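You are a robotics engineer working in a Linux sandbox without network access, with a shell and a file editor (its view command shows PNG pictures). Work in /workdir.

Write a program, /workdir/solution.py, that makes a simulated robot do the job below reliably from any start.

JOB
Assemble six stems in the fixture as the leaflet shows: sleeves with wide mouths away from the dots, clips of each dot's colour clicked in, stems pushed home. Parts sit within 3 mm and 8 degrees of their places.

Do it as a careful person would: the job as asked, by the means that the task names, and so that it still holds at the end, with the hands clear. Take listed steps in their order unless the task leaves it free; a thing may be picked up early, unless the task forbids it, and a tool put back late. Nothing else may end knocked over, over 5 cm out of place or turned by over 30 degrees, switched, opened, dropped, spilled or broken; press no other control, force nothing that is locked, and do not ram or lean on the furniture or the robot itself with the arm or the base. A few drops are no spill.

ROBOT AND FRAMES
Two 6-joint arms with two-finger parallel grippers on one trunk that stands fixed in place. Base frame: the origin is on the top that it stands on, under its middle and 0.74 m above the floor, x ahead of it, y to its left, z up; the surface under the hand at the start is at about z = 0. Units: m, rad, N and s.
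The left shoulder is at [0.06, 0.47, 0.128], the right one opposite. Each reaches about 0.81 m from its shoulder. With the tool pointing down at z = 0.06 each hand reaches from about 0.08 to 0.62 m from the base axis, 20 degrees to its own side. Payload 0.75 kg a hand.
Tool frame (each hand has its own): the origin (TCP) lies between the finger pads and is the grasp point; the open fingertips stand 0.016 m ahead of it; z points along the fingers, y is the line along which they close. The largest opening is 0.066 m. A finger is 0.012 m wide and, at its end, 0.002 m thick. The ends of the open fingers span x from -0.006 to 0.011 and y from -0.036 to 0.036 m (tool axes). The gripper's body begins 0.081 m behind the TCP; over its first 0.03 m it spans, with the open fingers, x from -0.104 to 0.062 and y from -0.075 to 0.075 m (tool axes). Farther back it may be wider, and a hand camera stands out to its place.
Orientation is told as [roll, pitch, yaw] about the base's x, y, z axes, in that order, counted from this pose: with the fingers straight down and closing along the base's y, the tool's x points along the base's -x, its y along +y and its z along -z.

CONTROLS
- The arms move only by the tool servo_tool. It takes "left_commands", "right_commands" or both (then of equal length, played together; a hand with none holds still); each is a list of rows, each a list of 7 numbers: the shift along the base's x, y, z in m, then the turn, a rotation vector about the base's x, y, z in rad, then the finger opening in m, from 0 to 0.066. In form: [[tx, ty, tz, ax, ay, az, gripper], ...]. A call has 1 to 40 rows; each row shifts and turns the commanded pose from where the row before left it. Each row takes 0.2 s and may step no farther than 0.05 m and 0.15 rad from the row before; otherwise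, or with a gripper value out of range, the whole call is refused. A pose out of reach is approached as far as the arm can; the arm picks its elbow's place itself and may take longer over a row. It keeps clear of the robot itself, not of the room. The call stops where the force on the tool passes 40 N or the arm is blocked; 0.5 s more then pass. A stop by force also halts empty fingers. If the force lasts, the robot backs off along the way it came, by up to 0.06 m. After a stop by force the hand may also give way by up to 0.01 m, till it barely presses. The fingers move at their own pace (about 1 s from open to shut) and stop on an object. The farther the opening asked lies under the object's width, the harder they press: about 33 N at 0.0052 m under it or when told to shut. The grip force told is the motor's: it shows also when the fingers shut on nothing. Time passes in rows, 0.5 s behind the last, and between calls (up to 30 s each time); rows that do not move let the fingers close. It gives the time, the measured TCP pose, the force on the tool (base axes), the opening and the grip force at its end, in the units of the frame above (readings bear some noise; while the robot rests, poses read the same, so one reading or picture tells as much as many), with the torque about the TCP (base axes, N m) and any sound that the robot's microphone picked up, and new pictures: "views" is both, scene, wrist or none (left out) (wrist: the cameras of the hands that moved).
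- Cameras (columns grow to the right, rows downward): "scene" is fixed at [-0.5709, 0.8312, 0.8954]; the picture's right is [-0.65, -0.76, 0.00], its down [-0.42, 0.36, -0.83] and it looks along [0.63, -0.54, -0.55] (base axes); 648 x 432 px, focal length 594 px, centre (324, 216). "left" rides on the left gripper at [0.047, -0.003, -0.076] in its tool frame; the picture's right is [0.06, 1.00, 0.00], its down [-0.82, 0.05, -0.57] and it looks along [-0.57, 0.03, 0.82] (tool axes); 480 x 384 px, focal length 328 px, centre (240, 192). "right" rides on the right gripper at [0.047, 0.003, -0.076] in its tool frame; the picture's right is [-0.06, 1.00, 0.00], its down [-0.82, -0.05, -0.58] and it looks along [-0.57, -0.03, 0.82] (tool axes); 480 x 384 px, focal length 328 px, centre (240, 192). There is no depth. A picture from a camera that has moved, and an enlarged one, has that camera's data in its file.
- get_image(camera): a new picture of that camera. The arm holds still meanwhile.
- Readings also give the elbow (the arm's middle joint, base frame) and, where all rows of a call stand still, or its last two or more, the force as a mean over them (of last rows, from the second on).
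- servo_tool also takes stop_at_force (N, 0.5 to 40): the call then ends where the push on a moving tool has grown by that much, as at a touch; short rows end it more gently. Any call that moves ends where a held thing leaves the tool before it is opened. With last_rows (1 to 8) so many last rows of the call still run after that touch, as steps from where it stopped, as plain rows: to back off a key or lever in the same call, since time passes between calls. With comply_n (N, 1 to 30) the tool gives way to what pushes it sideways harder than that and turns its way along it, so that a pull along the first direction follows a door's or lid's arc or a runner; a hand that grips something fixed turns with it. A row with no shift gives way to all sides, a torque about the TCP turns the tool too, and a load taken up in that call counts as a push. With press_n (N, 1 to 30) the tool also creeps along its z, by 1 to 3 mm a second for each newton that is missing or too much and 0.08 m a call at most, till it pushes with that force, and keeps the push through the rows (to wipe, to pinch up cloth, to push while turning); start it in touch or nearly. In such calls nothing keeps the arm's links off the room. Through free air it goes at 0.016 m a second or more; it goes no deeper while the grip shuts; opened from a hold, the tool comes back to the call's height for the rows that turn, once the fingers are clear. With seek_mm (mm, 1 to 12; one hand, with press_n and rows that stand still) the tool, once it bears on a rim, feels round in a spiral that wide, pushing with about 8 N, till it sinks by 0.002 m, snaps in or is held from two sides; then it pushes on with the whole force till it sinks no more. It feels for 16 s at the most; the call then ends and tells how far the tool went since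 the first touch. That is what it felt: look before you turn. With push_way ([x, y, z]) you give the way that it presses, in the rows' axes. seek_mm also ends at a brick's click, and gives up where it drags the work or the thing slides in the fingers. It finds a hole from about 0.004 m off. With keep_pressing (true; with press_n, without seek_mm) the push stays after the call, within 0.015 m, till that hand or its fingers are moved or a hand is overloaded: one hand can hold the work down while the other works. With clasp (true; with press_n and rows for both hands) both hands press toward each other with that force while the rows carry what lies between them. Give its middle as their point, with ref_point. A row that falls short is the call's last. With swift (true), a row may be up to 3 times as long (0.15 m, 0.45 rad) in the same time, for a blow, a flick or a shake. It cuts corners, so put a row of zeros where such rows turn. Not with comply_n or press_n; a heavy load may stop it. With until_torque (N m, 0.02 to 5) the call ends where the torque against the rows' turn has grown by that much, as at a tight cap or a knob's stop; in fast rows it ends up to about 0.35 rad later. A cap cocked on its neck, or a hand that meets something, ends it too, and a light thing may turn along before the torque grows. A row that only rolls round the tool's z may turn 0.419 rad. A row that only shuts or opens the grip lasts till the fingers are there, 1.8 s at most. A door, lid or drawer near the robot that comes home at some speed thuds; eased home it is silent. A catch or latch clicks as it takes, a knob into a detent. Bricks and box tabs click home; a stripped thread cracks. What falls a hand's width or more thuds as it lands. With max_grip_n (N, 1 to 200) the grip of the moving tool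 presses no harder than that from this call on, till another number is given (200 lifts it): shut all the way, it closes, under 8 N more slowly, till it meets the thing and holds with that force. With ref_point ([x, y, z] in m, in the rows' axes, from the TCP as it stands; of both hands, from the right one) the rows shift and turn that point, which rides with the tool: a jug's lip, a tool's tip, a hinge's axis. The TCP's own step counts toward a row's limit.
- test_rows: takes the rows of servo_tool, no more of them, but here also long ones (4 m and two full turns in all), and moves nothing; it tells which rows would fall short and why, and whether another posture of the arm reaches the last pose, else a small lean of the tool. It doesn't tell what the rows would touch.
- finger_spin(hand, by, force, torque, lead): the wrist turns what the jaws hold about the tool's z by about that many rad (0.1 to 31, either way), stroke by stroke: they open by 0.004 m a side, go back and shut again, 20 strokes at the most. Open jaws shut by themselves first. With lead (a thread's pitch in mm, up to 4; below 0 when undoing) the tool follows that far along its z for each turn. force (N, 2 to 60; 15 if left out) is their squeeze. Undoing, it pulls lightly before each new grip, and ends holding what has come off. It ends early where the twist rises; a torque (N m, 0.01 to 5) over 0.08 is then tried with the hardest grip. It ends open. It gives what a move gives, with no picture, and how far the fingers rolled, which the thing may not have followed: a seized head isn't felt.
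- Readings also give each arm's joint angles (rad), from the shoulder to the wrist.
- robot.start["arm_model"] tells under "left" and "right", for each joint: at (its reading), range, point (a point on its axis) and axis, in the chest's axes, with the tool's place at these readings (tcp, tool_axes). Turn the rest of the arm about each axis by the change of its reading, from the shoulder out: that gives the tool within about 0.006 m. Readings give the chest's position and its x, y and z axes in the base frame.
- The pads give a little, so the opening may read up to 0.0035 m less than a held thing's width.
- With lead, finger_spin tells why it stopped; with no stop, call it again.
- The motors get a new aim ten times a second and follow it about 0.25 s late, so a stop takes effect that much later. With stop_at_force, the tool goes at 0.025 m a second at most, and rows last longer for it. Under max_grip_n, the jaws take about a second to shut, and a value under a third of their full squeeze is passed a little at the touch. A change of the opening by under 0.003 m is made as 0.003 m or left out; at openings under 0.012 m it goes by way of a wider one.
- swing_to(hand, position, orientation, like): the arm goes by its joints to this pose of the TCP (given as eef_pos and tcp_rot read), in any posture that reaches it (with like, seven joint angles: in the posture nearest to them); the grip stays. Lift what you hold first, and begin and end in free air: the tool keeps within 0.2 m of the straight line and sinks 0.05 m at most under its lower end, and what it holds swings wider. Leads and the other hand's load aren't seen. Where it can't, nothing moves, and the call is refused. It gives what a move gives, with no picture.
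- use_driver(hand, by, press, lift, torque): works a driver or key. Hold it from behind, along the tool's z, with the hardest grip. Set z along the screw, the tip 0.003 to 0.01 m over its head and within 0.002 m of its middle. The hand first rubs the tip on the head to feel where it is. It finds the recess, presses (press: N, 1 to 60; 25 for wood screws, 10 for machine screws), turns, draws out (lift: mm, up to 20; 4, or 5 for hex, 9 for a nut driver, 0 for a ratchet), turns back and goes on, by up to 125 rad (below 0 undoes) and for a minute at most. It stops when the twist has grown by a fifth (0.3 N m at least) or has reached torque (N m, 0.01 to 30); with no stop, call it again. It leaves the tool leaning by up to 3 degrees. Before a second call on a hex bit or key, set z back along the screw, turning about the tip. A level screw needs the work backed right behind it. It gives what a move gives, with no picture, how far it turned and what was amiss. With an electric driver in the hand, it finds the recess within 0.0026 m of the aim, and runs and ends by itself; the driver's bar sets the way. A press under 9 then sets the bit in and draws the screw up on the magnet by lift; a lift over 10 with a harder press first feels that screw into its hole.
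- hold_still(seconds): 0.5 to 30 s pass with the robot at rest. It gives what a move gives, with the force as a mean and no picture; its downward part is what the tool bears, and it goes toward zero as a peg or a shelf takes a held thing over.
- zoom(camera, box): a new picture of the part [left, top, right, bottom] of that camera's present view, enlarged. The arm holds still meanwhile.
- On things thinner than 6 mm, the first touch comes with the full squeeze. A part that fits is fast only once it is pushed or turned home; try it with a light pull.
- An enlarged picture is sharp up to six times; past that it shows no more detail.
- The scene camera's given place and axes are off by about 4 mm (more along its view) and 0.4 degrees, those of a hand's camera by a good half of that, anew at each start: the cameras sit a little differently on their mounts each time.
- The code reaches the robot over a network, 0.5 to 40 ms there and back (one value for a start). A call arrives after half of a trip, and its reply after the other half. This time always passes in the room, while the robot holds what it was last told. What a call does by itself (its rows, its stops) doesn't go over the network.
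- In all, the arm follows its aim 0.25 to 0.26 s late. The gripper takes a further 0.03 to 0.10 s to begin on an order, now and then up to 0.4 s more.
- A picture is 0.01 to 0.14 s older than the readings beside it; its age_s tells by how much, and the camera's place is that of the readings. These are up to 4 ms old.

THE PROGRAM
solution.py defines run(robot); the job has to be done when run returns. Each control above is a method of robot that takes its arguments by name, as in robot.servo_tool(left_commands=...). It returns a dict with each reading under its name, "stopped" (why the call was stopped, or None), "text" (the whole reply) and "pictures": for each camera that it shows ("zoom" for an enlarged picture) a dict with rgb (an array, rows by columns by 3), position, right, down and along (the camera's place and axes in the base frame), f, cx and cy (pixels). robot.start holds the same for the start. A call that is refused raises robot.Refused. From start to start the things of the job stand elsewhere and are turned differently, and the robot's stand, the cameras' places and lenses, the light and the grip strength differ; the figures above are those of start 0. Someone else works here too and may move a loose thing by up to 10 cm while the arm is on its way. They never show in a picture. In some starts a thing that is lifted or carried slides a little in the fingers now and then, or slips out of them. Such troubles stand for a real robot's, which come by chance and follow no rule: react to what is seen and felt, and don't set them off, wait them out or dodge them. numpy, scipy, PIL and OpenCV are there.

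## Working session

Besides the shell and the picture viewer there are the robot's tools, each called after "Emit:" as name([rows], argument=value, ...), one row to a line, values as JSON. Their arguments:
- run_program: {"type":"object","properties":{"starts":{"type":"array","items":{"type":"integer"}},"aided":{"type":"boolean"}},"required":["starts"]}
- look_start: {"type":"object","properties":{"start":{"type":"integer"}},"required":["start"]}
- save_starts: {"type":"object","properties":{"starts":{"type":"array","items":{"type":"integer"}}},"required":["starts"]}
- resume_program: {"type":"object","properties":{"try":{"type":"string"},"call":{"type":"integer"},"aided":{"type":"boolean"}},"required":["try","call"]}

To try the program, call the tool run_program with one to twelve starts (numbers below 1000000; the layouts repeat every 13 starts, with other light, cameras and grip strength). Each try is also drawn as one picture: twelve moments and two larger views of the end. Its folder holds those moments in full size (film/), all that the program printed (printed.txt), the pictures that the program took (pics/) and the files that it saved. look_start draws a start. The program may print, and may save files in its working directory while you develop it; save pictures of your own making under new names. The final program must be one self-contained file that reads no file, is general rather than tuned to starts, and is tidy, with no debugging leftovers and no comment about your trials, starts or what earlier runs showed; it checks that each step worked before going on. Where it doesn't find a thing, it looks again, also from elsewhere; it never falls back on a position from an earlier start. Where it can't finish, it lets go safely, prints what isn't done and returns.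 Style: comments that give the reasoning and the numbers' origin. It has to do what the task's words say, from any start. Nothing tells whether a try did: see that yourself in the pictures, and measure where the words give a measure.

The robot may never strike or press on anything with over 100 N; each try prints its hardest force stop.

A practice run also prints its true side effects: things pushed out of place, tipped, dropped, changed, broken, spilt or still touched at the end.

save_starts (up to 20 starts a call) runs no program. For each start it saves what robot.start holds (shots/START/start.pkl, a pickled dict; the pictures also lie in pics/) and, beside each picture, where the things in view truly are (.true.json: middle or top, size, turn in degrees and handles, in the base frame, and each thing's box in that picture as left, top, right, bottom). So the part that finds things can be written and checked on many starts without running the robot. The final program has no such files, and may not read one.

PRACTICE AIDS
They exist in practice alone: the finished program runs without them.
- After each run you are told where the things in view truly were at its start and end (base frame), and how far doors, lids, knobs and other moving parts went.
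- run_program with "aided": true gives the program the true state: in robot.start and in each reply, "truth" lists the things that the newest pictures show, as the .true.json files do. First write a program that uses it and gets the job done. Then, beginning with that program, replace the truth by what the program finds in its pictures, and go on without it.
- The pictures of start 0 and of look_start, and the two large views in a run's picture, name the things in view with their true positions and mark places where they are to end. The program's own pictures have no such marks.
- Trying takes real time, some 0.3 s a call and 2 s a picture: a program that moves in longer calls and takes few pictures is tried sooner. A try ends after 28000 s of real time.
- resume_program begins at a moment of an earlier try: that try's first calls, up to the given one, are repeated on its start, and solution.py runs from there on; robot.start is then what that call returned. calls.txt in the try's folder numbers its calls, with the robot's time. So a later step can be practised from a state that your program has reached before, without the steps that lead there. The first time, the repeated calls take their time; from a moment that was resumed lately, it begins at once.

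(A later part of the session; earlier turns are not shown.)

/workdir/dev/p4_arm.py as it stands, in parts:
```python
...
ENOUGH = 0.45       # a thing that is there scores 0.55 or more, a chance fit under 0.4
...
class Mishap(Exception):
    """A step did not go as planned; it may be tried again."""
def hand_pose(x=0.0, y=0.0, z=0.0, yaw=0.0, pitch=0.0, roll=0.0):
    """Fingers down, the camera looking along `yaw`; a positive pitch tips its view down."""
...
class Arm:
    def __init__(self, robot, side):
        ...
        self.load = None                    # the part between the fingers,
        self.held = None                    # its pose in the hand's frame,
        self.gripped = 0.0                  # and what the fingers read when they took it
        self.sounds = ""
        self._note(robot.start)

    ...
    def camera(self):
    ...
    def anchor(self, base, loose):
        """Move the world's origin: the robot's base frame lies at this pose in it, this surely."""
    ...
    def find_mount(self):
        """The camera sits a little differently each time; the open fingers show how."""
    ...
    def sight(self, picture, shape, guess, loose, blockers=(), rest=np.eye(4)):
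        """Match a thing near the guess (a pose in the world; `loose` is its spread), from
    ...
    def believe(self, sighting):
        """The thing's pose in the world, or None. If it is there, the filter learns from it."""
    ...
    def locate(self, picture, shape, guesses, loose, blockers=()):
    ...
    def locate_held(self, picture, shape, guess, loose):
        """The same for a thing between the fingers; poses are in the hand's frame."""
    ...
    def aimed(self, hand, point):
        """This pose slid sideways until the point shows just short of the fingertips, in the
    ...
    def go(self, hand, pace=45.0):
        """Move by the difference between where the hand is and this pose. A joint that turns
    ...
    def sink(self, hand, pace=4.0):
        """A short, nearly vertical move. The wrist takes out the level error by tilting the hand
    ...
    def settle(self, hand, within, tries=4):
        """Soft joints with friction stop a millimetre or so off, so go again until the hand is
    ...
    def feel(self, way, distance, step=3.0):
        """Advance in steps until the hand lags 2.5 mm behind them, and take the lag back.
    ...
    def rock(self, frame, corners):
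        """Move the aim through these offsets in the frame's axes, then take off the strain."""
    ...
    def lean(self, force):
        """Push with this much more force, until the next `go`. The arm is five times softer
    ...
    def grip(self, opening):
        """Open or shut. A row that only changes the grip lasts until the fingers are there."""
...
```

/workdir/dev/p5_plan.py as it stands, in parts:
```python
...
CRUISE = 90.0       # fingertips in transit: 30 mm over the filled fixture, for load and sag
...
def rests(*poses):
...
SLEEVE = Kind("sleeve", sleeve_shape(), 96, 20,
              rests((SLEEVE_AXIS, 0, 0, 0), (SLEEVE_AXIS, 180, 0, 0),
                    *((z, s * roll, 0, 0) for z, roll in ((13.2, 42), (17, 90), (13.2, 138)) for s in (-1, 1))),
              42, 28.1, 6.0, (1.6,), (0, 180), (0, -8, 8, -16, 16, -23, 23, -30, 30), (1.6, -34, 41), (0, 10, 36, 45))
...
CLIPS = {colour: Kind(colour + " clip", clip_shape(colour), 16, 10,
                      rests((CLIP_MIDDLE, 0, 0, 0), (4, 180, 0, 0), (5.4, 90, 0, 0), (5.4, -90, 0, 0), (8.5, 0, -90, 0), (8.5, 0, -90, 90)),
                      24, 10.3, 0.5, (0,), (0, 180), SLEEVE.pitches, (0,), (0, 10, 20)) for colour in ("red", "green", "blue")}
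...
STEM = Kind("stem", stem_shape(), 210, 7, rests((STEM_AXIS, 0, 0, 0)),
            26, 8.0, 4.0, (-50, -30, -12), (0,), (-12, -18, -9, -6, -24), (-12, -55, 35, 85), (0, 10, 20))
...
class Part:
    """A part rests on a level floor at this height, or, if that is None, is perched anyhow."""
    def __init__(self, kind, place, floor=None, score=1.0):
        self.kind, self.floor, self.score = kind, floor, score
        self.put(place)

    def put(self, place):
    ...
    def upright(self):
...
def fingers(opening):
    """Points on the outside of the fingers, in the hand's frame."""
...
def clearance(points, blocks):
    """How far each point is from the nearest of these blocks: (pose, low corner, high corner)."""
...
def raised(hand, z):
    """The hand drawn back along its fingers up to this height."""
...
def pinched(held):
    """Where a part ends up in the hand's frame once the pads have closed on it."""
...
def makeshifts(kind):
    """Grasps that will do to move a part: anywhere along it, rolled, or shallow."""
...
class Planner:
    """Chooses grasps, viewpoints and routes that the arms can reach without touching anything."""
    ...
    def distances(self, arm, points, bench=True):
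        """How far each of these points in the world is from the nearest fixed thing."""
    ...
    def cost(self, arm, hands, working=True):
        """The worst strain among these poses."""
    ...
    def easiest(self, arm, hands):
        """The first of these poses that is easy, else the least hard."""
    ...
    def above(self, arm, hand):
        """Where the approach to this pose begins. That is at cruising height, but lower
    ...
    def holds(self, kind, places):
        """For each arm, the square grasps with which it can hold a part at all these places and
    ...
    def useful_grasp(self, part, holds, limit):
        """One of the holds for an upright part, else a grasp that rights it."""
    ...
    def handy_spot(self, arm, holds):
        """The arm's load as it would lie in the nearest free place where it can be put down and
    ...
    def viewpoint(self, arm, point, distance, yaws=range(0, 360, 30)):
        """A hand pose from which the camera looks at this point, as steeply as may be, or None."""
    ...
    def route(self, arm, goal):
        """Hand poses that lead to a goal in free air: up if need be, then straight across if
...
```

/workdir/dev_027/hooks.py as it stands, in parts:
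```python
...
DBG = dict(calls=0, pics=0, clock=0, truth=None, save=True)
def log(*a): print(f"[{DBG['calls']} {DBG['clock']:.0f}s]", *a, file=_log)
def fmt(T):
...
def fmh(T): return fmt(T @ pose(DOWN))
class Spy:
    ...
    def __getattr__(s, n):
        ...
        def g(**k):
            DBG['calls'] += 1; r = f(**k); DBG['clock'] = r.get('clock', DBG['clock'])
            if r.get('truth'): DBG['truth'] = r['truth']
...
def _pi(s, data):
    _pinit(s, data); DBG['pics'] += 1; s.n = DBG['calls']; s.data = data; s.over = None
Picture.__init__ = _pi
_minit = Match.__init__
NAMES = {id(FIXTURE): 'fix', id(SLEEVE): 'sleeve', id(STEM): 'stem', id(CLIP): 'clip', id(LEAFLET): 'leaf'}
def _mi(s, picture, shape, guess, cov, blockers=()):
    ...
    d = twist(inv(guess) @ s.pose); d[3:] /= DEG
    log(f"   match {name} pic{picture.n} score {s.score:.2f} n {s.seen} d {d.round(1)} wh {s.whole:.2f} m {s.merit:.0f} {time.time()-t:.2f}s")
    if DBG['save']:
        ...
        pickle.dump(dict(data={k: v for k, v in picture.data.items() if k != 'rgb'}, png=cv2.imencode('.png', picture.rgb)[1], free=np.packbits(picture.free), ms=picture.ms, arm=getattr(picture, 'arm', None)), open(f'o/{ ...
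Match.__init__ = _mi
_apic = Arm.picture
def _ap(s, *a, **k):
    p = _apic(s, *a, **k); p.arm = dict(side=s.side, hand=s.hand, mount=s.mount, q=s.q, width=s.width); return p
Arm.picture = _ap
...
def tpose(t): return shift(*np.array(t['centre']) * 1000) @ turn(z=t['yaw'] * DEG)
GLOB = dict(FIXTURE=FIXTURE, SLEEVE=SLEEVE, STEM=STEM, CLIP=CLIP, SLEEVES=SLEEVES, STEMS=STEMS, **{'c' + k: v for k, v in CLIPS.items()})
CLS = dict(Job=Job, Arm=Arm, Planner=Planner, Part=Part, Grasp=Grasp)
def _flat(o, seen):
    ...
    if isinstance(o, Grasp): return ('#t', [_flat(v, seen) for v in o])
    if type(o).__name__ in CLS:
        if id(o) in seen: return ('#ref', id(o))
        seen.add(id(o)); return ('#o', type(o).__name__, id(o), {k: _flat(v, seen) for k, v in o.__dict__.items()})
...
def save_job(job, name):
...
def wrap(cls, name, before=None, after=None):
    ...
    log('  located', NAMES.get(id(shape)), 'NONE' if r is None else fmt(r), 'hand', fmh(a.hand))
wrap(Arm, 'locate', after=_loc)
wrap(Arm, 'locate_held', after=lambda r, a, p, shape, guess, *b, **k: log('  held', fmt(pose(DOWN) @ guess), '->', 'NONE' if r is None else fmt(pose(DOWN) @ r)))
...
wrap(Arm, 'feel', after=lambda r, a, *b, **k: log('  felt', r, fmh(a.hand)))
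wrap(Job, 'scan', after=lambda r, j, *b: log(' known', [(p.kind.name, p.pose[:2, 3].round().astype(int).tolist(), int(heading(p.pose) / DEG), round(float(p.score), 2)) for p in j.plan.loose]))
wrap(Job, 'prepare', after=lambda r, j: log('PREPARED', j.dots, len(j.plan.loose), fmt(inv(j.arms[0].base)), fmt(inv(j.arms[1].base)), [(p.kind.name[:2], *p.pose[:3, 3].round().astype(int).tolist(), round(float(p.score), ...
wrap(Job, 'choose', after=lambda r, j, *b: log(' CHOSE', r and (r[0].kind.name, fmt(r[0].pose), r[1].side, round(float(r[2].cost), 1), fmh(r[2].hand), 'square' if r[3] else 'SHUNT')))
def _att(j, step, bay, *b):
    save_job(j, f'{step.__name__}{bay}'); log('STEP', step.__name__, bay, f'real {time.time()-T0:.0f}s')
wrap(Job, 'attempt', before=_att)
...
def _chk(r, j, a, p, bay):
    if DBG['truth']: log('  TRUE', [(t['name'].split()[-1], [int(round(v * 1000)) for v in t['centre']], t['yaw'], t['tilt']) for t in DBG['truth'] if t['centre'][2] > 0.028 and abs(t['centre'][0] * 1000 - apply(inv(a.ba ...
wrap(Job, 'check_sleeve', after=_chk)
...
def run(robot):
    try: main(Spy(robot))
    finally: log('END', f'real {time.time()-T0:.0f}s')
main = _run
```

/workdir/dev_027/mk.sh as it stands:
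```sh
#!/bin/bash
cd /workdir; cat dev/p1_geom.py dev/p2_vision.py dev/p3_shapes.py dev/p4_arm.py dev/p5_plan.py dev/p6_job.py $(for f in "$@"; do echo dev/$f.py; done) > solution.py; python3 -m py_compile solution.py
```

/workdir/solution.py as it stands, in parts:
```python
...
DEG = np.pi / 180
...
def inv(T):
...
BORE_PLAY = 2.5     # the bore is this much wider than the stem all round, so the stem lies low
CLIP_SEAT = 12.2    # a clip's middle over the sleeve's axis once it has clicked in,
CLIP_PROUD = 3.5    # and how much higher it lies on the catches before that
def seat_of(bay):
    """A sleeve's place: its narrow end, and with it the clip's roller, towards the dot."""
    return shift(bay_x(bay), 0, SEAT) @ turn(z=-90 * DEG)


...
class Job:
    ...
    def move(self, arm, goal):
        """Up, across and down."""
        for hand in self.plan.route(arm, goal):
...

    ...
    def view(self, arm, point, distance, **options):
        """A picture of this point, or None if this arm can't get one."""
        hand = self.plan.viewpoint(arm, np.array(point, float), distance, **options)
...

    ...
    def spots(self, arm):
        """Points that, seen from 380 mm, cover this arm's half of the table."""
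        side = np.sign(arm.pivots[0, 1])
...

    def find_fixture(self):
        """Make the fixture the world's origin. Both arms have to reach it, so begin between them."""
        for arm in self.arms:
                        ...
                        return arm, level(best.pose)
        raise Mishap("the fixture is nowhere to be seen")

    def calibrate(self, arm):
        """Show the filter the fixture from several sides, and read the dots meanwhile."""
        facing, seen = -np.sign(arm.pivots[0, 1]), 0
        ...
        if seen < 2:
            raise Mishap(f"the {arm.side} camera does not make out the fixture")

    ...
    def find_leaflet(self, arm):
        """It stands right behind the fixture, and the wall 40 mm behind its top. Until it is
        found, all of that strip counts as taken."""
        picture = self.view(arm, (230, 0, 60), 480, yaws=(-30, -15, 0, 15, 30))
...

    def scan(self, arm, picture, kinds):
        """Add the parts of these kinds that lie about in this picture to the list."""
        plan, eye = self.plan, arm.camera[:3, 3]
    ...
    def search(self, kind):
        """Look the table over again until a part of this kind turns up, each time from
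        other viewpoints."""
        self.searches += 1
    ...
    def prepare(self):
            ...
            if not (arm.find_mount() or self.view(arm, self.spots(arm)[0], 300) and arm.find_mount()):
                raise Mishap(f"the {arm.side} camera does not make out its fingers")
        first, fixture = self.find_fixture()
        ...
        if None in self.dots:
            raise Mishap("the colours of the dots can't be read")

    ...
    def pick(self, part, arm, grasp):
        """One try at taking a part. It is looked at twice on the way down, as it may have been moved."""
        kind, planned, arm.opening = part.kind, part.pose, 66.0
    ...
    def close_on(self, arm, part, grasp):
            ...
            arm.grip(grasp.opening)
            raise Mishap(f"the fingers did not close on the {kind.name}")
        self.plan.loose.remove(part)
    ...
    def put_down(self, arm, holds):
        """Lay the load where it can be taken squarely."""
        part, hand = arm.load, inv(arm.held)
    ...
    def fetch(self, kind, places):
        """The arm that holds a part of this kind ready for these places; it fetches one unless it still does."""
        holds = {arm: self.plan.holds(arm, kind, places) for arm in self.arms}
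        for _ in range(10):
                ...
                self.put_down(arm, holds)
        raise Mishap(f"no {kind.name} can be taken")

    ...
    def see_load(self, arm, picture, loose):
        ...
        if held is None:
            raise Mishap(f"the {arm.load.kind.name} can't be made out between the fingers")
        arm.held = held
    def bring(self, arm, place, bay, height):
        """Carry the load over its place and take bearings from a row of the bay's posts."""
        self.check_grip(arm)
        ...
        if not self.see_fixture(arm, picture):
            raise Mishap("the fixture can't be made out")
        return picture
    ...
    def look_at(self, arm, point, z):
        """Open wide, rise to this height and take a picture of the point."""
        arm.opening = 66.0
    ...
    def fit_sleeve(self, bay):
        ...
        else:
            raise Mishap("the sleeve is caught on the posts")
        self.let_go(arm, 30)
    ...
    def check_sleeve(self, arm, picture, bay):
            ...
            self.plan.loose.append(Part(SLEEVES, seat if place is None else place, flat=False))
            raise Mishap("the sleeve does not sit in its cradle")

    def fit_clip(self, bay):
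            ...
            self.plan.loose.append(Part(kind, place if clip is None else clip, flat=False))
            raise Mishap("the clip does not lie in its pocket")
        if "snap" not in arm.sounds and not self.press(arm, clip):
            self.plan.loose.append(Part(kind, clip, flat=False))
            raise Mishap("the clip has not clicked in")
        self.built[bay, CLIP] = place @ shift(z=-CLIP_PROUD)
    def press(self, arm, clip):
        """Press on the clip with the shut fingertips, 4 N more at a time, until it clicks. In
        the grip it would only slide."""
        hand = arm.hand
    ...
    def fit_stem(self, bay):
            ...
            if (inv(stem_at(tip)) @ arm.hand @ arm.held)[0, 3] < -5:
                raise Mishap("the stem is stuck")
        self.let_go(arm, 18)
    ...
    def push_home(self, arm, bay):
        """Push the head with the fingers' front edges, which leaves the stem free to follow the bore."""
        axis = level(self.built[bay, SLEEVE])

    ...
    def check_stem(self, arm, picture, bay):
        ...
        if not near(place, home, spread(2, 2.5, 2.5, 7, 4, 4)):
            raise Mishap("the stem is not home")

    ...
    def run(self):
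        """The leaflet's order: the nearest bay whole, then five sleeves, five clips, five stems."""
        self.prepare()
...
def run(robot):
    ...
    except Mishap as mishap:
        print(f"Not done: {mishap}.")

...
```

```bash
cd /workdir; cat > dev/p6_job.py <<'E'


# ----------------------------------------------------------------------------- the job

UP = np.array([0, 0, 1.0])
EXACT = np.zeros(6)
HOME = 32.7         # a stem's middle along its sleeve when its collar meets the wide mouth
BORE_PLAY = 2.5     # the bore is this much wider than the stem all round, so the stem lies low
CLIP_SEAT = 12.2    # a clip's middle over the sleeve's axis once it has clicked in,
CLIP_PROUD = 3.5    # and how much higher it lies on the catches before that
TRIES = 6           # at each step


def near(seen, wanted, limits):
    return seen is not None and (np.abs(twist(inv(wanted) @ seen)) < limits).all()


class Bay:
    def __init__(self, number):
        self.number, self.x = number, bay_x(number)
        # The sleeve's narrow end, and with it the clip's roller, points to the dot.
        self.seat = shift(self.x, 0, SEAT) @ turn(z=-90 * DEG)
        self.colour = None
        self.sleeve = self.clip = self.stem = None      # the poses of the parts that are in it
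        self.clicked = self.home = False

    def contents(self):
        return [(kind.shape, place) for kind, place in ((SLEEVE, self.sleeve), (CLIPS.get(self.colour), self.clip), (STEM, self.stem))
                if place is not None]

    def lacks(self):
        """The steps that are still to do here."""
        return [step for step, done in (("sleeve", self.sleeve is not None), ("clip", self.clicked), ("stem", self.home)) if not done]


class Job:
    def __init__(self, robot):
        self.arms = [Arm(robot, "right"), Arm(robot, "left")]
        self.plan = Planner(self.arms)
        self.bays = [Bay(number) for number in range(6)]
        self.busy = None                    # the one arm that is not parked
        self.holds = {}                     # by a kind's name, the grasps that will fit the next one
        self.searches = 0

    # ---- getting about

    def park(self, arm):
        arm.opening = 66.0
        self.move(arm, arm.base @ hand_pose(400, np.sign(arm.pivots[0, 1]) * 430, 200))

    def move(self, arm, goal):
        """Up, across and down."""
        for hand in self.plan.route(arm, goal):
            error = gap(arm.hand, hand)
            if norm(error[:3]) > 8 or norm(error[3:]) > 3 * DEG:
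                arm.go(hand)

    def travel(self, arm, goal):
        if self.busy not in (None, arm):
            self.park(self.busy)
        self.busy = arm
        self.move(arm, goal)

    def view(self, arm, point, distance, **options):
        """A picture of this point, or None if this arm can't get one."""
        hand = self.plan.viewpoint(arm, np.array(point, float), distance, **options)
        if hand is None:
            return None
        arm.opening = 66.0
        self.travel(arm, hand)
        return arm.picture()

    def blockers(self, arm, shape, x=0.0):
        """All that may hide a thing of this shape in the fixture at x, but for the thing itself."""
        things = [(other, place) for bay in self.bays for other, place in bay.contents()
                  if shape is FIXTURE or abs(bay.x - x) < (1.5 * PITCH if other is not shape else 0) or 0.5 < abs(bay.x - x) / PITCH < 1.5]
        if shape is not FIXTURE:
            things.append((FIXTURE, np.eye(4)))
        return things + ([(arm.load.kind.shape, arm.hand @ arm.held)] if arm.load else [])

    def see_fixture(self, arm, picture):
        return arm.locate(picture, FIXTURE, [np.eye(4)], EXACT, self.blockers(arm, FIXTURE)) is not None

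    def see_fitted(self, arm, picture, kind, guesses, loose):
        return arm.locate(picture, kind.shape, guesses, loose, self.blockers(arm, kind.shape, guesses[0][0, 3]))

    def resee_sleeve(self, arm, picture, bay, loose):
        place = self.see_fitted(arm, picture, SLEEVE, [bay.sleeve], loose)
        if place is not None:
            bay.sleeve = place

    # ---- finding things

    def spots(self, arm):
        """Points that, seen from 380 mm, cover this arm's half of the table."""
        side = np.sign(arm.pivots[0, 1])
        return [apply(arm.base, (x, side * y, 0))
                for x, y in ((310, 200), (530, 260), (530, 440), (290, 420), (70, 250), (110, 70))]

    def find_fixture(self):
        """Make the fixture the world's origin. Both arms have to reach it, so begin between them."""
        for arm in self.arms:
            for point in [(330, 0, 0)] + self.spots(arm):
                picture = self.view(arm, point, 380)
                for patch in picture.patches(arm.camera, "grey", 295, 165, PLATE)[:3] if picture else []:
                    best = max((arm.sight(picture, FIXTURE, level(patch, 0) @ turn(z=end), spread(10, 10, 0, 0, 0, 3))
                                for end in (0, np.pi)), key=lambda s: s.merit)
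                    # The bays are all alike, so a fit that is one bay off looks nearly as good.
                    best = max((arm.sight(picture, FIXTURE, level(best.pose) @ shift(x), spread(5, 5, 0, 0, 0, 1))
                                for x in (-PITCH, 0, PITCH)), key=lambda s: s.merit)
                    if best.score > 0.5:
                        return arm, level(best.pose)
        raise Mishap("the fixture is nowhere to be seen")

    def calibrate(self, arm):
        """Show the filter the fixture from several sides, and read the dots meanwhile."""
        facing, seen = -np.sign(arm.pivots[0, 1]), 0
        for x, distance, yaw in ((0, 330, 90), (-40, 250, 30), (40, 210, 75), (-80, 220, -15)):
            picture = self.view(arm, (x, -facing * 30, BEAM), distance, yaws=facing * (yaw + np.array([0, 15])))
            if picture and self.see_fixture(arm, picture):
                seen += 1
                self.read_dots(arm, picture)
        if seen < 2:
            raise Mishap(f"the {arm.side} camera does not make out the fixture")

    def read_dots(self, arm, picture):
        disc = np.array([(x, y, 0) for x in (-4, 0, 4) for y in (-4, 0, 4)])
        for bay, colour in product(self.bays, CLIPS):
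            if picture.share(colour, apply(inv(arm.camera), disc + (bay.x, DOT_Y, PLATE))) > 0.85:
                bay.colour = colour

    def find_leaflet(self, arm):
        """It stands right behind the fixture, and the wall 40 mm behind its top. Until it is
        found, all of that strip counts as taken."""
        picture = self.view(arm, (230, 0, 60), 480, yaws=(-30, -15, 0, 15, 30))
        place = picture and arm.locate(picture, LEAFLET, [shift(175)], spread(8, 25, 0.5, 0.2, 0.5, 3))
        if place is not None:
            self.plan.room[0] = (place @ turn(y=30 * DEG), (0, -210, 0), (60, 210, 304))

    def identify(self, arm, picture, part, loose):
        """The best sighting of a part near its pose, either way round and in any rest. Where two
        fit about equally, it is taken to be upright, and as it was believed to be."""
        blockers = self.blockers(arm, part.kind.shape, part.pose[0, 3]) if part.floor is None else []
        sightings = [(arm.sight(picture, part.kind.shape, part.ground @ turn(z=end), loose, blockers, rest),
                      (1.1 if rest is part.kind.rests[0] else 1) * (1.05 if rest is part.rest and not end else 1))
                     for rest in part.kind.rests for end in (0, np.pi)]
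        return max(sightings, key=lambda pair: pair[0].merit * pair[1])[0]

    def scan(self, arm, picture, kinds):
        """Add the parts of these kinds that lie about in this picture to the list."""
        plan, eye = self.plan, arm.camera[:3, 3]
        for kind in kinds:
            for patch in picture.patches(arm.camera, kind.shape.colour, kind.length, kind.width, kind.rests[0][2, 3])[:8]:
                part = Part(kind, patch, 0)
                racked = shift(*(eye - patch[:3, 3]) * RACK / (eye[2] - patch[2, 3])) @ patch
                ring = apply(inv(arm.camera) @ racked, [(15 * np.cos(a), 15 * np.sin(a), -3) for a in np.arange(16) * np.pi / 8])
                if part.small and picture.share("wood", ring) > 0.5:
                    part = Part(kind, racked, RACK)
                middle = level(part.pose, 5)[None, :3, 3]
                if min(plan.distances(arm, middle, False), clearance(middle, plan.bench[:1])) < 0:
                    continue
                best = self.identify(arm, arm.picture(part.pose[:3, 3]) if part.small else picture, part,
                                     spread(2 + kind.length / 30, 3, 0.3, 0.5, 0.3, 1 + 200 / kind.length))
                found = Part(kind, best.pose, part.floor, best.score * best.whole)
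                same = [other for other in plan.loose if other.kind is kind and
                        (np.abs(apply(inv(other.frame), found.pose[:3, 3])[:2]) < (kind.length * 0.7 + 8, 20)).all()]
                if best.score > ENOUGH and best.whole > 0.6 and all(other.score < found.score for other in same):
                    plan.loose = [other for other in plan.loose if other not in same] + [found]

    def survey(self, arm):
        for point in self.spots(arm):
            picture = self.view(arm, point, 380)
            if picture:
                self.scan(arm, picture, [SLEEVE, STEM, *CLIPS.values()])

    def look_for(self, arm, kind, point):
        picture = self.view(arm, point, 300)
        if picture:
            self.scan(arm, picture, [kind])

    def search(self, kind):
        """Look the table over again until a part of this kind turns up, each time from
        other viewpoints."""
        self.searches += 1
        offset, distance = ((0, 340), (70, 270), (-70, 270))[self.searches % 3]
        for arm in sorted(self.arms, key=lambda arm: arm is not self.busy):
            for point in self.spots(arm):
                picture = self.view(arm, point + (offset, offset / 2, 0), distance)
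                if picture:
                    self.scan(arm, picture, [kind])
                if any(part.kind is kind for part in self.plan.loose):
                    return

    def prepare(self):
        for arm in self.arms:
            self.park(arm)
        for arm in self.arms:
            if not (arm.find_mount() or self.view(arm, self.spots(arm)[0], 300) and arm.find_mount()):
                raise Mishap(f"the {arm.side} camera does not make out its fingers")
        first, fixture = self.find_fixture()
        self.plan.bench = [(np.eye(4), (-150, -100, -20), (150, 68, PLATE)), (np.eye(4), (-141, -58, 0), (141, 58, 62))]
        self.plan.room = [(shift(165) @ turn(y=30 * DEG), (0, -260, 0), (60, 260, 304)),
                          (shift(365), (0, -2000, 0), (500, 2000, 2000))]
        for arm in self.arms:
            arm.anchor(inv(fixture), spread(25, 25, 0, 0, 0, 4) if arm is first else spread(4, 4, 0, 0, 0, 1))
        for arm in sorted(self.arms, key=lambda arm: arm is not first):
            arm.base = first.base
            self.calibrate(arm)
            if arm is first:
                self.find_leaflet(arm)
            self.survey(arm)
        # The rack reaches 25 mm to each side of every clip on it.
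        self.plan.bench += [(part.ground, (-22, -26, -40), (22, 26, -0.5)) for part in self.plan.loose if part.floor]
        if not all(bay.colour for bay in self.bays):
            raise Mishap("the colours of the dots can't be read")

    # ---- taking a part

    def choose(self, kind):
        """A part of this kind, and the grasp and arm to fit it with, or else to move it. First
        come those that are perched or have tumbled, or lie next to the fixture, where stems
        will stick out; then the awkward ones, since the near bays leave more choice."""
        plan, options = self.plan, []
        for part in [part for part in plan.loose if part.kind is kind]:
            grasp, arm = plan.useful_grasp(part, self.holds[kind.name], 8)
            urgency = 200 * (part.floor is None) + 100 * (not part.upright) + 50 * part.handled + 30 * (np.abs(part.pose[:2, 3]) < 170).all()
            options.append((urgency + (grasp.cost if arm else -1), part, grasp, arm))
        for _, part, grasp, arm in sorted(options, key=lambda option: -option[0]):
            if arm is None:
                grasp, arm = plan.grasp(part, dict.fromkeys(self.arms, makeshifts(kind)))
            if arm:
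                return part, grasp, arm
            plan.loose.remove(part)
        return None

    def pick(self, part, grasp, arm):
        """One try at taking a part. It is looked at twice on the way down, as it may have been moved."""
        planned, rest, arm.opening = part.frame, part.rest, 66.0
        self.travel(arm, self.plan.above(arm, planned @ grasp.hand))
        tilts = (2, 8, 4) if part.floor is None else (0.3, 0.5, 0.3)
        for first in (True, False):
            picture = arm.picture(part.pose[:3, 3] if part.small else None)
            place = arm.believe(self.identify(arm, picture, part, spread(7, 7, *tilts, 4 + 4 * part.small)) if first else
                                arm.sight(picture, part.kind.shape, part.frame, spread(2, 2, *tilts, 2), (), inv(part.frame) @ part.pose))
            if place is None:
                self.plan.loose.remove(part)
                return self.look_for(arm, part.kind, part.pose[:3, 3])
            part.put(place)
            if (part.rest is not rest or not near(part.frame, planned, spread(15, 15, 15, 1, 1, 8))
                    or self.plan.cost(arm, [part.frame @ grasp.hand]) == np.inf):
                return None         # to be planned anew
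            if first:
                arm.go(part.frame @ grasp.hand @ shift(z=-30))
        self.close_on(part, grasp, arm)

    def close_on(self, part, grasp, arm):
        kind, hand = part.kind, part.frame @ grasp.hand
        arm.opening = grasp.opening
        arm.go(hand @ shift(z=-16), 8)
        arm.go(hand @ shift(z=-9), 8)
        arm.settle(hand @ shift(z=-9), (1.5, 3))
        if kind is STEM and part.floor == 0:
            # A thin rod's picture tells little about its height, so feel for the table.
            arm.feel(hand[:3, 2], 20)
            part.pose = shift(z=apply(arm.hand, fingers(grasp.opening))[:, 2].min() - 0.3) @ part.pose
        else:
            arm.go(hand, 8)
            arm.settle(hand, (1.5, 1.2), 2)
        arm.grip(0)
        if abs(arm.width - kind.gripped) > 2 if grasp.square else arm.width < 5:
            arm.grip(grasp.opening)
            raise Mishap(f"the fingers did not close on the {kind.name}")
        self.plan.loose.remove(part)
        arm.take(part, pinched(inv(arm.hand) @ part.pose), grasp)
        arm.go(shift(z=16) @ arm.hand, 15)
        arm.go(self.plan.above(arm, arm.hand), 25)

    def put_down(self, arm):
        """Lay the load where it can be taken squarely."""
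        part = self.plan.handy_spot(arm, self.holds[arm.load.kind.name])
        if part is None:
            raise Mishap(f"there is no room to put the {arm.load.kind.name} down")
        hand = part.pose @ inv(arm.held)
        self.travel(arm, self.plan.above(arm, hand))
        arm.go(hand @ shift(z=-20), 25)
        arm.check_grip()
        self.lower(arm, shift(z=0.5) @ hand)
        self.let_go(arm, 30)
        part.handled = True
        self.plan.loose.append(part)

    def lower(self, arm, hand):
        arm.go(shift(z=8) @ hand, 8)
        arm.go(shift(z=3) @ hand, 4)
        arm.settle(hand, (6, 1), 3)

    def fetch(self, kind, places):
        """The arm that holds a part of this kind ready for these places; it fetches one unless
        it still does. One that has given trouble twice is put down and taken afresh."""
        self.holds[kind.name] = self.plan.holds(kind, places)
        for _ in range(16):
            arm = self.busy
            if arm.load and arm.load.kind is kind and arm.grasp.square and arm.troubles < 2:
                return arm
            if arm.load:
                self.put_down(arm)
            choice = self.choose(kind)
            if choice:
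                self.pick(*choice)
            else:
                self.search(kind)
        raise Mishap(f"no {kind.name} can be taken")

    def see_load(self, arm, picture, loose):
        arm.check_grip()
        for scale in (1, 3):
            held = arm.locate_held(picture, arm.load.kind.shape, arm.held, scale * loose)
            if held is not None:
                arm.held = held
                return
        raise Mishap(f"the {arm.load.kind.name} can't be made out between the fingers")

    def bring(self, arm, place, bay, height):
        """Carry the load over its place and take bearings from a row of the bay's posts."""
        arm.check_grip()
        hand = shift(z=height) @ place @ inv(arm.held)
        hands = [arm.aimed(hand, np.array([bay.x, y, POSTS])) for y in (-48, 48)]
        self.travel(arm, self.plan.easiest(arm, sorted(hands, key=lambda other: norm(gap(hand, other))) + [hand]))
        picture = arm.picture()
        self.see_load(arm, picture, spread(2, 0.7, 2, 3, 4, 1.5))
        if not self.see_fixture(arm, picture):
            raise Mishap("the fixture can't be made out")
        return picture

    def let_go(self, arm, rise):
        arm.grip(arm.grasp.opening)
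        arm.load = None
        arm.go(arm.hand @ shift(z=-rise), 15)

    def look_at(self, arm, point, z):
        """Open wide, rise to this height and take a picture of the point."""
        arm.opening = 66.0
        hand = raised(arm.hand, z)
        arm.go(self.plan.easiest(arm, [arm.aimed(hand, point), hand, shift(*(arm.base[:3, 1] * np.sign(arm.pivots[0, 1]) * 40)) @ hand]))
        picture = arm.picture()
        self.see_fixture(arm, picture)
        return picture

    # ---- the sleeves

    def fit_sleeve(self, bay):
        arm = self.fetch(SLEEVE, [bay.seat, shift(z=28) @ bay.seat])
        self.bring(arm, bay.seat, bay, 50)
        hand = bay.seat @ inv(arm.held)
        for z, pace in ((26, 25), (16, 8)):
            arm.go(shift(z=z) @ hand, pace)
        arm.settle(shift(z=16) @ hand, (1.5, 4), 2)
        for z in (8, -1.5):
            arm.sink(shift(z=z) @ hand)
        # The cradle leaves 0.7 mm at the ends, less than the arm's scatter. So rock the sleeve
        # in under a light push, by 3 mm more than the joints' friction swallows.
        for _ in range(2):
            arm.rock(bay.seat, [(4, 3, -1), (6, -3, -1), (-5, -3, -1), (-5, 3, -1), (2, 0, -1)])
            if arm.hand[2, 3] - hand[2, 3] < 2:
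                break
            arm.sink(shift(z=-1.5) @ hand)
        else:
            raise Mishap("the sleeve is caught on the posts")
        self.let_go(arm, 30)
        self.check_sleeve(arm, self.look_at(arm, bay.seat[:3, 3] + 20 * arm.hand[:3, 0] * (1, 1, 0), CRUISE), bay)

    def check_sleeve(self, arm, picture, bay):
        place = self.see_fitted(arm, picture, SLEEVE, [bay.seat @ turn(x=roll * DEG) for roll in (0, -45, 45)], spread(1.5, 1.5, 1.5, 8, 2, 2))
        if not near(place, bay.seat, spread(2, 2, 2.5, 6, 2.5, 2.5)):
            bay.sleeve, bay.home = None, False
            self.plan.loose.append(Part(SLEEVE, bay.seat if place is None else place))
            raise Mishap("the sleeve does not sit in its cradle")
        bay.sleeve = place

    # ---- the clips

    def fit_clip(self, bay):
        kind, pocket = CLIPS[bay.colour], shift(POCKET, 0, CLIP_SEAT + CLIP_PROUD)
        arm = self.fetch(kind, [shift(z=z) @ bay.sleeve @ pocket for z in (0, 20)])
        self.resee_sleeve(arm, self.bring(arm, bay.sleeve @ pocket, bay, 32), bay, spread(0.7, 0.7, 0.3, 1.5, 0.3, 0.5))
        for z in (15, 8):
            arm.go(shift(z=z) @ bay.sleeve @ pocket @ inv(arm.held), 15)
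        picture = arm.picture()
        self.see_load(arm, picture, spread(0.7, 0.3, 0.5, 1, 2, 1))
        self.resee_sleeve(arm, picture, bay, spread(0.5, 0.5, 0.3, 1, 0.3, 0.3))
        # The pocket leaves 1 mm all round.
        hand = bay.sleeve @ pocket @ inv(arm.held)
        arm.sink(shift(z=4) @ hand)
        arm.settle(shift(z=3) @ hand, (0.8, 2.5))
        arm.sounds = ""
        arm.sink(shift(z=-1.5) @ hand)
        self.let_go(arm, 14)
        picture = arm.picture()
        self.resee_sleeve(arm, picture, bay, spread(0.7, 0.7, 0.3, 2, 0.3, 0.5))
        place = bay.sleeve @ pocket
        clip = arm.locate(picture, kind.shape, [place, place @ turn(z=np.pi)], spread(1, 1, 1, 4, 4, 4))
        if not near(clip, place, spread(2, 2, 4.5, 9, 9, 9)):
            self.plan.loose.append(Part(kind, place if clip is None else clip))
            raise Mishap("the clip does not lie in its pocket")
        if "snap" not in arm.sounds and not self.press(arm, clip):
            self.plan.loose.append(Part(kind, clip))
            raise Mishap("the clip has not clicked in")
        bay.clip, bay.clicked = place @ shift(z=-CLIP_PROUD), True

    def press(self, arm, clip):
        """Press on the clip with the shut fingertips, 4 N more at a time, until it clicks. In
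        the grip it would only slide."""
        hand = arm.hand
        corner = max(((x, 0, 0) for x in (-5, 5)), key=lambda c: -apply(hand, c)[2])
        corner = np.array(corner) * min(1, abs(hand[2, 0]) / 0.1)
        hand = shift(*(apply(clip, (0, 0, CLIP_MIDDLE)) - apply(hand, corner))) @ hand
        arm.grip(0)
        arm.go(shift(z=5) @ hand, 8)
        arm.settle(shift(z=4) @ hand, (1.2, 2.5), 2)
        arm.sink(shift(z=-1) @ hand)
        for _ in range(7):
            if "snap" not in arm.sounds:
                arm.lean(-4 * UP)
        arm.go(shift(z=25) @ arm.hand, 15)
        return "snap" in arm.sounds

    # ---- the stems

    def fit_stem(self, bay):
        if bay.stem is None:
            self.thread(bay)
        self.push_home(self.arms[1], bay)

    def thread(self, bay):
        def stem_at(tip):
            # Aim 1 mm high: a sleeve that is lifted falls back, one that is pressed is levered out.
            return level(bay.sleeve) @ shift(tip - 108, 0, 1)

        arm = self.fetch(STEM, [shift(z=20) @ stem_at(70), stem_at(-90)])
        # The fingers stop 15 mm short of the sleeve's mouth.
        last = min(85, -66 + 108 - inv(arm.held)[0, 3])
        self.resee_sleeve(arm, self.bring(arm, stem_at(last), bay, 50), bay, spread(0.7, 0.7, 0.3, 1.5, 0.3, 0.5))
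        arm.go(shift(z=30) @ stem_at(-95) @ inv(arm.held))
        for tip in (-80, -68):
            arm.go(stem_at(tip) @ inv(arm.held), 15)
        picture = arm.picture()
        self.see_load(arm, picture, spread(1, 0.5, 0.7, 1, 1, 0.7))
        self.resee_sleeve(arm, picture, bay, spread(0.5, 0.5, 0.3, 1, 0.3, 0.3))
        # Only ever forwards: a joint that turns back makes the hand swerve.
        for tip in np.r_[-60, np.linspace(-53, last, 10)]:
            arm.go(stem_at(tip) @ inv(arm.held), 8)
            lag = -(inv(stem_at(tip)) @ arm.hand @ arm.held)[0, 3]
            if lag > 5 and tip < 50:
                for back in np.arange(tip - lag - 12, -90, -15):
                    arm.go(stem_at(back) @ inv(arm.held), 8)
                raise Mishap("the stem is stuck")
        bay.stem = arm.hand @ arm.held
        self.let_go(arm, 18)

    def push_home(self, arm, bay):
        """Push the head with the fingers' front edges, which leaves the stem free to follow the
        bore. Leaning back by 20 degrees makes these edges upright."""
        axis = level(bay.sleeve)
        head = apply(inv(axis) @ bay.stem, (-108, 0, 0))[0]

        def hand_at(x, z=-9):
            return axis @ hand_pose(x, 0, z, 0, -20 * DEG)

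        if arm is not self.busy or norm(gap(arm.hand, hand_at(head))[:3]) > 120:
            self.travel(arm, self.plan.above(arm, hand_at(head - 32)))
        arm.opening = 6.0
        arm.go(hand_at(head - 32, 14))
        for x in np.linspace(min(head - 22, -100), -88, max(int((-88 - head) / 15), 0) + 3):
            arm.go(hand_at(x), 8)
        forwards = axis[:3, 0]
        arm.feel(forwards, 18)
        arm.lean(10 * forwards)
        arm.go(hand_at(-100, 0), 10)
        arm.go(hand_at(-100, 25), 15)
        bay.stem = axis @ shift(HOME, 0, -BORE_PLAY)
        picture = self.look_at(arm, apply(axis, (-55, 0, 0)), CRUISE)
        self.check_sleeve(arm, picture, bay)
        home = level(bay.sleeve) @ shift(HOME, 0, -BORE_PLAY)
        place = self.see_fitted(arm, picture, STEM, [home], spread(4, 1, 0.3, 8, 0.2, 1))
        if not near(place, home, spread(2, 2.5, 2.5, 7, 4, 4)):
            bay.stem = home @ shift(-60) if place is None else place
            raise Mishap("the stem is not home")
        bay.home = True
        self.plan.bench.append((home, (-108, -9, -40), (108, 9, 7)))

    # ---- the whole

    def recover(self):
        """Get the hand into free air, and see where a lost part has got to."""
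        arm, lost = self.busy, None
        if arm.load and not arm.holding:
            lost, arm.load = Part(arm.load.kind, arm.hand @ arm.held), None
        arm.troubles += 1
        arm.go(self.plan.above(arm, arm.hand), 20)
        if lost:
            self.look_for(arm, lost.kind, lost.pose[:3, 3] * (1, 1, 0))

    def attempt(self, goal, bay):
        """Do this step in this bay, and before it any earlier one that has come undone."""
        steps, mishap = {"sleeve": self.fit_sleeve, "clip": self.fit_clip, "stem": self.fit_stem}, None
        for _ in range(TRIES):
            try:
                if mishap:
                    self.recover()
                while goal in bay.lacks():
                    steps[bay.lacks()[0]](bay)
                return
            except Mishap as error:
                mishap = error
                print(f"Bay {bay.number + 1}: {mishap}.")
        raise Mishap(f"bay {bay.number + 1} can't be finished")

    def run(self):
        """The leaflet's order: the nearest bay whole, then five sleeves, five clips, five stems."""
        self.prepare()
        first, *others = self.bays
        for bays in ([first], others):
            for goal, bay in product(("sleeve", "clip", "stem"), bays):
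                self.attempt(goal, bay)
        self.park(self.busy)


def run(robot):
    try:
        Job(robot).run()
    except Mishap as mishap:
        print(f"Not done: {mishap}.")
E
python3 - <<'E'
p='/workdir/dev/p4_arm.py'; s=open(p).read()
s=s.replace('''        self.held = None                    # its pose in the hand's frame,
        self.gripped = 0.0                  # and what the fingers read when they took it
''','''        self.held = self.grasp = None       # its pose in the hand's frame, how it was taken,
        self.troubles = 0                   # and the mishaps since
''')
s+='''
    def take(self, part, held, grasp):
        self.load, self.held, self.grasp, self.troubles = part, held, grasp, 0

    @property
    def holding(self):
        return self.width > 4       # half of the thinnest part

    def check_grip(self):
        if not self.holding:
            raise Mishap(f"the {self.load.kind.name} has slipped out")
'''
open(p,'w').write(s)
p='/workdir/dev/p5_plan.py'; s=open(p).read()
s=s.replace('''        self.kind, self.floor, self.score = kind, floor, score
''','''        self.kind, self.floor, self.score = kind, floor, score
        self.handled = False
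''')
open(p,'w').write(s)
p='/workdir/dev/hooks.py'; s=open(p).read()
s=s.replace("NAMES = {id(FIXTURE): 'fix', id(SLEEVE): 'sleeve', id(STEM): 'stem', id(CLIP): 'clip', id(LEAFLET): 'leaf'}",
 "NAMES = {id(FIXTURE): 'fix', id(SLEEVE.shape): 'sleeve', id(STEM.shape): 'stem', id(LEAFLET): 'leaf', **{id(k.shape): 'clip' for k in CLIPS.values()}}")
s=s.replace("GLOB = dict(FIXTURE=FIXTURE, SLEEVE=SLEEVE, STEM=STEM, CLIP=CLIP, SLEEVES=SLEEVES, STEMS=STEMS, **{'c' + k: v for k, v in CLIPS.items()})",
 "GLOB = dict(FIXTURE=FIXTURE, SLEEVE=SLEEVE, STEM=STEM, **{'c' + k: v for k, v in CLIPS.items()})\nGLOB.update({f'{k}r{i}': r for k, v in list(GLOB.items()) if k != 'FIXTURE' for i, r in enumerate(v.rests)})")
s=s.replace("CLS = dict(Job=Job,","CLS = dict(Bay=Bay, Picture=Picture, Job=Job,")
s=s.replace("    if type(o).__name__ in CLS:\n","    if isinstance(o, Picture): return ('#o', 'Picture', id(o), {k: ('#v', getattr(o, k)) for k in ('f', 'centre', 'size')})\n    if type(o).__name__ in CLS:\n")
s=s.replace("wrap(Arm, 'locate', after=_loc)","wrap(Arm, 'believe', after=lambda r, a, s: log('  located', 'NONE' if r is None else fmt(r), f'score {s.score:.2f}', 'hand', fmh(a.hand)))")
s=s.replace("log('PREPARED', j.dots,","log('PREPARED', ''.join(b.colour[0] for b in j.bays),")
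s=s.replace("r and (r[0].kind.name, fmt(r[0].pose), r[1].side, round(float(r[2].cost), 1), fmh(r[2].hand), 'square' if r[3] else 'SHUNT')","r and (r[0].kind.name, fmt(r[0].pose), r[2].side, round(float(r[1].cost), 1), fmh(r[1].hand), 'square' if r[1].square else 'SHUNT')")
s=s.replace("save_job(j, f'{step.__name__}{bay}'); log('STEP', step.__name__, bay,","save_job(j, f'{step}{bay.number}'); log('STEP', step, bay.number,")
s=s.replace("(bay_x(bay), 0, 0)","(bay.x, 0, 0)")
s=s.replace("int(heading(p.pose) / DEG), round","int(heading(p.ground) / DEG), int(np.arccos(p.rest[2, 2]) / DEG), round")
# keep the match log short and write overlays once per picture
a=s.index("    log(f\"   match"); b=s.index("Match.__init__ = _mi")
s=s[:a]+'''    picture.ms.append(dict(name=name, colour=shape.colour, guess=guess, cov=cov, pose=s.pose, score=s.score, merit=s.merit, blockers=[(NAMES.get(id(a)), b) for a, b in blockers], px=s._view(s.pose)[0]))
    log(f"   match {name} pic{picture.n} score {s.score:.2f} n {s.seen} d {d.round(1)} wh {s.whole:.2f} m {s.merit:.0f} {time.time()-t:.2f}s")
    if picture not in PENDING: PENDING.append(picture)
PENDING = []
def flush_pics():
    while PENDING:
        picture = PENDING.pop()
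        if not DBG['save']: continue
        over = cv2.resize(cv2.convertScaleAbs(picture.rgb, alpha=1.35), None, fx=2, fy=2, interpolation=cv2.INTER_CUBIC)
        for m in picture.ms:
            if any(o['name'] == m['name'] and o['merit'] > m['merit'] and norm(o['pose'][:3, 3] - m['pose'][:3, 3]) < 30 for o in picture.ms): continue
            px = m['px']
            for u in ((px[picture.shows(px)] + .5) * 2 - .5).round().astype(int): over[u[1]:u[1] + 2, u[0]:u[0] + 2] = dict(fix=(0, 255, 255), sleeve=(255, 255, 0)).get(m['name'], (255, 255, 255))
        os.makedirs('o', exist_ok=True); cv2.imwrite(f'o/{picture.n}.jpg', over[..., ::-1])
        pickle.dump(dict(data={k: v for k, v in picture.data.items() if k != 'rgb'}, png=cv2.imencode('.png', picture.rgb)[1], free=np.packbits(picture.free), ms=[{k: v for k, v in m.items() if k != 'px'} for m in picture.ms], arm=getattr(picture, 'arm', None), truth=picture.truth), open(f'o/{picture.n}.pkl', 'wb'))
'''+s[b:]
s=s.replace("s.data = data; s.over = None","s.data = data; s.ms = []; s.truth = DBG['truth']")
s=s.replace("            DBG['calls'] += 1; r = f(**k)","            if n == 'servo_tool': flush_pics()\n            DBG['calls'] += 1; r = f(**k)")
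s=s.replace("    finally: log('END'","    finally: flush_pics(); log('END'")
s=s.replace("width=s.width); return p","width=s.width, base=s.base); return p")
open(p,'w').write(s)
E
cat > tmp/sum.sh <<'E'
#!/bin/bash
# usage: sum.sh run  -> terse account of every start of that run
for d in /workdir/runs/$1_*; do echo "== $(basename $d) $(tail -1 $d/log.txt)"; awk '/ STEP /{st=$4 $5} /MISHAP/{sub(/MISHAP/,""); print "  " st, $0} /SHUNT/{print "  " st, $1, "shunt", $4, $5, $6, $7}' $d/log.txt | cut -c1-120 | head -${2:-12}; grep -A8 Traceback $d/printed.txt | tail -3; done
E
chmod +x tmp/sum.sh; dev/mk.sh hooks; python3 -m pyflakes solution.py 2>/dev/null | head; df -h /workdir | tail -1
```

```text
/dev/vda        252G  2.4G   79G   3% /
```

Emit:
run_program(starts=[8,5], aided=true)

```text
start 8: the program crashed; ended at 236 s after 143 calls; force stops 0; side effects: none; picture: runs/030_start8/film.png
truly, at the start (base frame, m): large grey sleeve middle [0.124, -0.053, 0.013], turned -92.0 degrees; thick orange stem middle [0.063, 0.258, 0.006], turned 161.0 degrees; large grey sleeve middle [0.513, -0.408, 0.013], turned 169.0 degrees; thick orange stem middle [0.483, 0.341, 0.006], turned 94.0 degrees; large grey sleeve middle [0.233, -0.137, 0.013], turned 1.0 degrees; thick orange stem middle [0.258, 0.307, 0.006], turned 86.0 degrees; large grey sleeve middle [0.412, -0.297, 0.013], turned -10.0 degrees; thick orange stem middle [0.352, 0.381, 0.006], turned -80.0 degrees; large grey sleeve middle [0.365, -0.173, 0.013], turned 132.0 degrees; thick orange stem middle [0.242, 0.121, 0.006], turned -167.0 degrees; large grey sleeve middle [-0.014, -0.213, 0.013], turned -111.0 degrees; thick orange stem middle [0.421, 0.288, 0.006], turned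 -90.0 degrees; clip board middle [0.211, -0.293, 0.008], turned -87.0 degrees; cordless inspection lamp middle [0.051, 0.739, 0.238], turned -145.0 degrees
truly, at the end (base frame, m): large grey sleeve middle [0.124, -0.053, 0.013], turned -92.0 degrees; thick orange stem middle [0.063, 0.258, 0.006], turned 161.0 degrees; large grey sleeve middle [0.513, -0.408, 0.013], turned 169.0 degrees; thick orange stem middle [0.483, 0.341, 0.006], turned 94.0 degrees; large grey sleeve middle [0.193, 0.002, 0.045], turned -90.0 degrees; thick orange stem middle [0.258, 0.307, 0.006], turned 86.0 degrees; thick orange stem middle [0.352, 0.381, 0.006], turned -80.0 degrees; large grey sleeve middle [0.426, -0.213, 0.013], turned 132.0 degrees; thick orange stem middle [0.242, 0.121, 0.006], turned -167.0 degrees; large grey sleeve middle [-0.014, -0.213, 0.013], turned -111.0 degrees; thick orange stem middle [0.421, 0.288, 0.006], turned -90.0 degrees; red clip middle [0.206, -0.198, 0.02], turned -87.0 degrees; blue clip middle [0.21, -0.274, 0.02], turned -87.0 degrees; red clip middle [0.208, -0.236, 0.02], turned -87.0 degrees; clip board middle [0.211, -0.293, 0.008], turned -87.0 degrees; leaflet middle [0.585, -0.013, 0.133], turned -88.0 degrees
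Bay 1: the sleeve is caught on the posts.
Bay 1: the sleeve is caught on the posts.
Bay 1: the sleeve does not sit in its cradle.
Traceback (most recent call last):
  File "solution.py", line 1848, in run
    try: main(Spy(robot))
         ~~~~^^^^^^^^^^^^
  File "solution.py", line 1709, in run
    Job(robot).run()
    ~~~~~~~~~~~~~~^^
  File "solution.py", line 1815, in g
    r = f(*a, **k)
  File "solution.py", line 1703, in run
    self.attempt(goal, bay)
    ~~~~~~~~~~~~^^^^^^^^^^^
  File "solution.py", line 1815, in g
    r = f(*a, **k)
  File "solution.py", line 1688, in attempt
    self.recover()
    ~~~~~~~~~~~~^^
  File "solution.py", line 1814, in g
    if before: before(*a, **k)
               ~~~~~~^^^^^^^^^
  File "solution.py", line 1840, in _rec
    if DBG['truth']: log('TRUTH', allthings(j.busy.robot))
                                  ~~~~~~~~~^^^^^^^^^^^^^^
  File "solution.py", line 1838, in allthings
    return [(t['name'].split()[-2][:3] + t['name'].split()[-1][:3], [int(round(v * 1000)) for v in t['centre']], t['yaw'], t['tilt']) for t in r.get('truth') or []]
             ~~~~~~~~~~~~~~~~~^^^^
IndexError: list index out of range

start 5: the program ran to its end; ended at 1324 s after 1015 calls; force stops 0; side effects: none; picture: runs/030_start5/film.png
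truly, at the start (base frame, m): large grey sleeve middle [0.366, -0.23, 0.013], turned -104.0 degrees; thick orange stem middle [0.153, 0.221, 0.006], turned -61.0 degrees; large grey sleeve middle [0.311, -0.489, 0.013], turned 24.0 degrees; thick orange stem middle [0.271, 0.249, 0.006], turned -100.0 degrees; large grey sleeve middle [0.263, -0.361, 0.013], turned 73.0 degrees; thick orange stem middle [0.551, 0.349, 0.006], turned 43.0 degrees; large grey sleeve middle [0.333, -0.357, 0.013], turned -93.0 degrees; thick orange stem middle [0.335, 0.223, 0.006], turned -96.0 degrees; large grey sleeve middle [0.458, -0.407, 0.013], turned 95.0 degrees; thick orange stem middle [0.391, 0.304, 0.006], turned -87.0 degrees; large grey sleeve middle [0.497, -0.279, 0.013], turned 176.0 degrees; thick orange stem middle [0.43, 0.306, 0.006], turned -90.0 degrees; red clip middle [0.187, -0.164, 0.02], turned -100.0 degrees; blue clip middle [0.173, -0.239, 0.02], turned -100.0 degrees; green clip middle [0.16, -0.314, 0.02], turned -100.0 degrees; blue clip middle [0.167, -0.276, 0.02], turned -100.0 degrees
truly, at the end (base frame, m): large grey sleeve middle [0.291, 0.001, 0.043], turned -90.0 degrees; thick orange stem middle [0.435, -0.031, 0.04], turned -90.0 degrees; large grey sleeve middle [0.195, 0.001, 0.043], turned -90.0 degrees; thick orange stem middle [0.386, -0.031, 0.04], turned -91.0 degrees; large grey sleeve middle [0.435, 0.001, 0.043], turned -90.0 degrees; thick orange stem middle [0.339, -0.031, 0.04], turned -91.0 degrees; large grey sleeve middle [0.387, 0.001, 0.043], turned -91.0 degrees; thick orange stem middle [0.194, -0.031, 0.04], turned -90.0 degrees; large grey sleeve middle [0.339, 0.001, 0.043], turned -90.0 degrees; thick orange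 stem middle [0.244, -0.031, 0.04], turned -90.0 degrees; large grey sleeve middle [0.244, 0.001, 0.043], turned -90.0 degrees; thick orange stem middle [0.292, -0.031, 0.04], turned -90.0 degrees; red clip middle [0.195, -0.002, 0.055], turned -91.0 degrees; blue clip middle [0.339, -0.002, 0.055], turned -89.0 degrees; green clip middle [0.387, -0.002, 0.055], turned -89.0 degrees; blue clip middle [0.244, -0.002, 0.055], turned -89.0 degrees
solution.py:1816: UserWarning: Gimbal lock detected. Setting third angle to zero since it is not possible to uniquely determine all angles.
  if after: after(r, *a, **k)
Bay 5: no green clip can be taken.
Bay 5: no green clip can be taken.
Bay 6: the right arm can't reach.
Bay 6: the right arm can't reach.
Bay 6: the right arm was stopped.
Bay 3: the stem is stuck.
Bay 3: the stem is stuck.
```

```bash
cd /workdir; tmp/sum.sh 030
```

```text
== 030_start5 [1015 1324s] END real 789s
  clip2 [322 shunt ('green clip', '(-152.9,-313.9,25.0|-9.0,-90.0,0.0)', 'right',
  clip2 [324 shunt ('green clip', '(-153.7,-310.1,25.0|-98.2,-90.0,0.0)', 'right',
  clip2 [326 shunt ('green clip', '(-151.1,-294.4,25.0|169.5,-90.0,0.0)', 'right',
  clip2 [332 shunt ('green clip', '(-159.7,-349.4,25.0|74.1,-90.0,0.0)', 'right',
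  clip2 [334 shunt ('green clip', '(-161.6,-352.4,20.0|0.0,0.0,-100.9)', 'right',
  clip2 [354 shunt ('green clip', '(-86.4,-324.4,8.5|-12.1,-90.0,0.0)', 'right',
  clip2 [356 shunt ('green clip', '(-85.1,-330.7,8.5|69.9,-90.0,0.0)', 'right',
  clip2 [360 shunt ('green clip', '(-85.9,-322.9,8.5|78.0,-90.0,0.0)', 'right',
  clip4 [431 shunt ('green clip', '(-155.1,-314.7,20.0|0.0,0.0,-99.4)', 'right',
  clip4 [451 shunt ('green clip', '(-80.0,-303.9,8.5|-102.5,-90.0,0.0)', 'right',
  clip4 [455 shunt ('green clip', '(-80.4,-304.0,8.5|-101.7,-90.0,0.0)', 'right',
  clip4 [459 shunt ('green clip', '(-80.2,-302.2,8.5|168.6,-90.0,0.0)', 'right',
== 030_start8 [143 235s] END real 171s
  sleeve0 [94 174s]  the sleeve is caught on the posts
  sleeve0 [108 194s]  the sleeve is caught on the posts
  sleeve0 [142 235s]  the sleeve does not sit in its cradle
    try: main(Spy(robot))
         ~~~~^^^^^^^^^^^^
  File "solution.py", line 1709, in run
```

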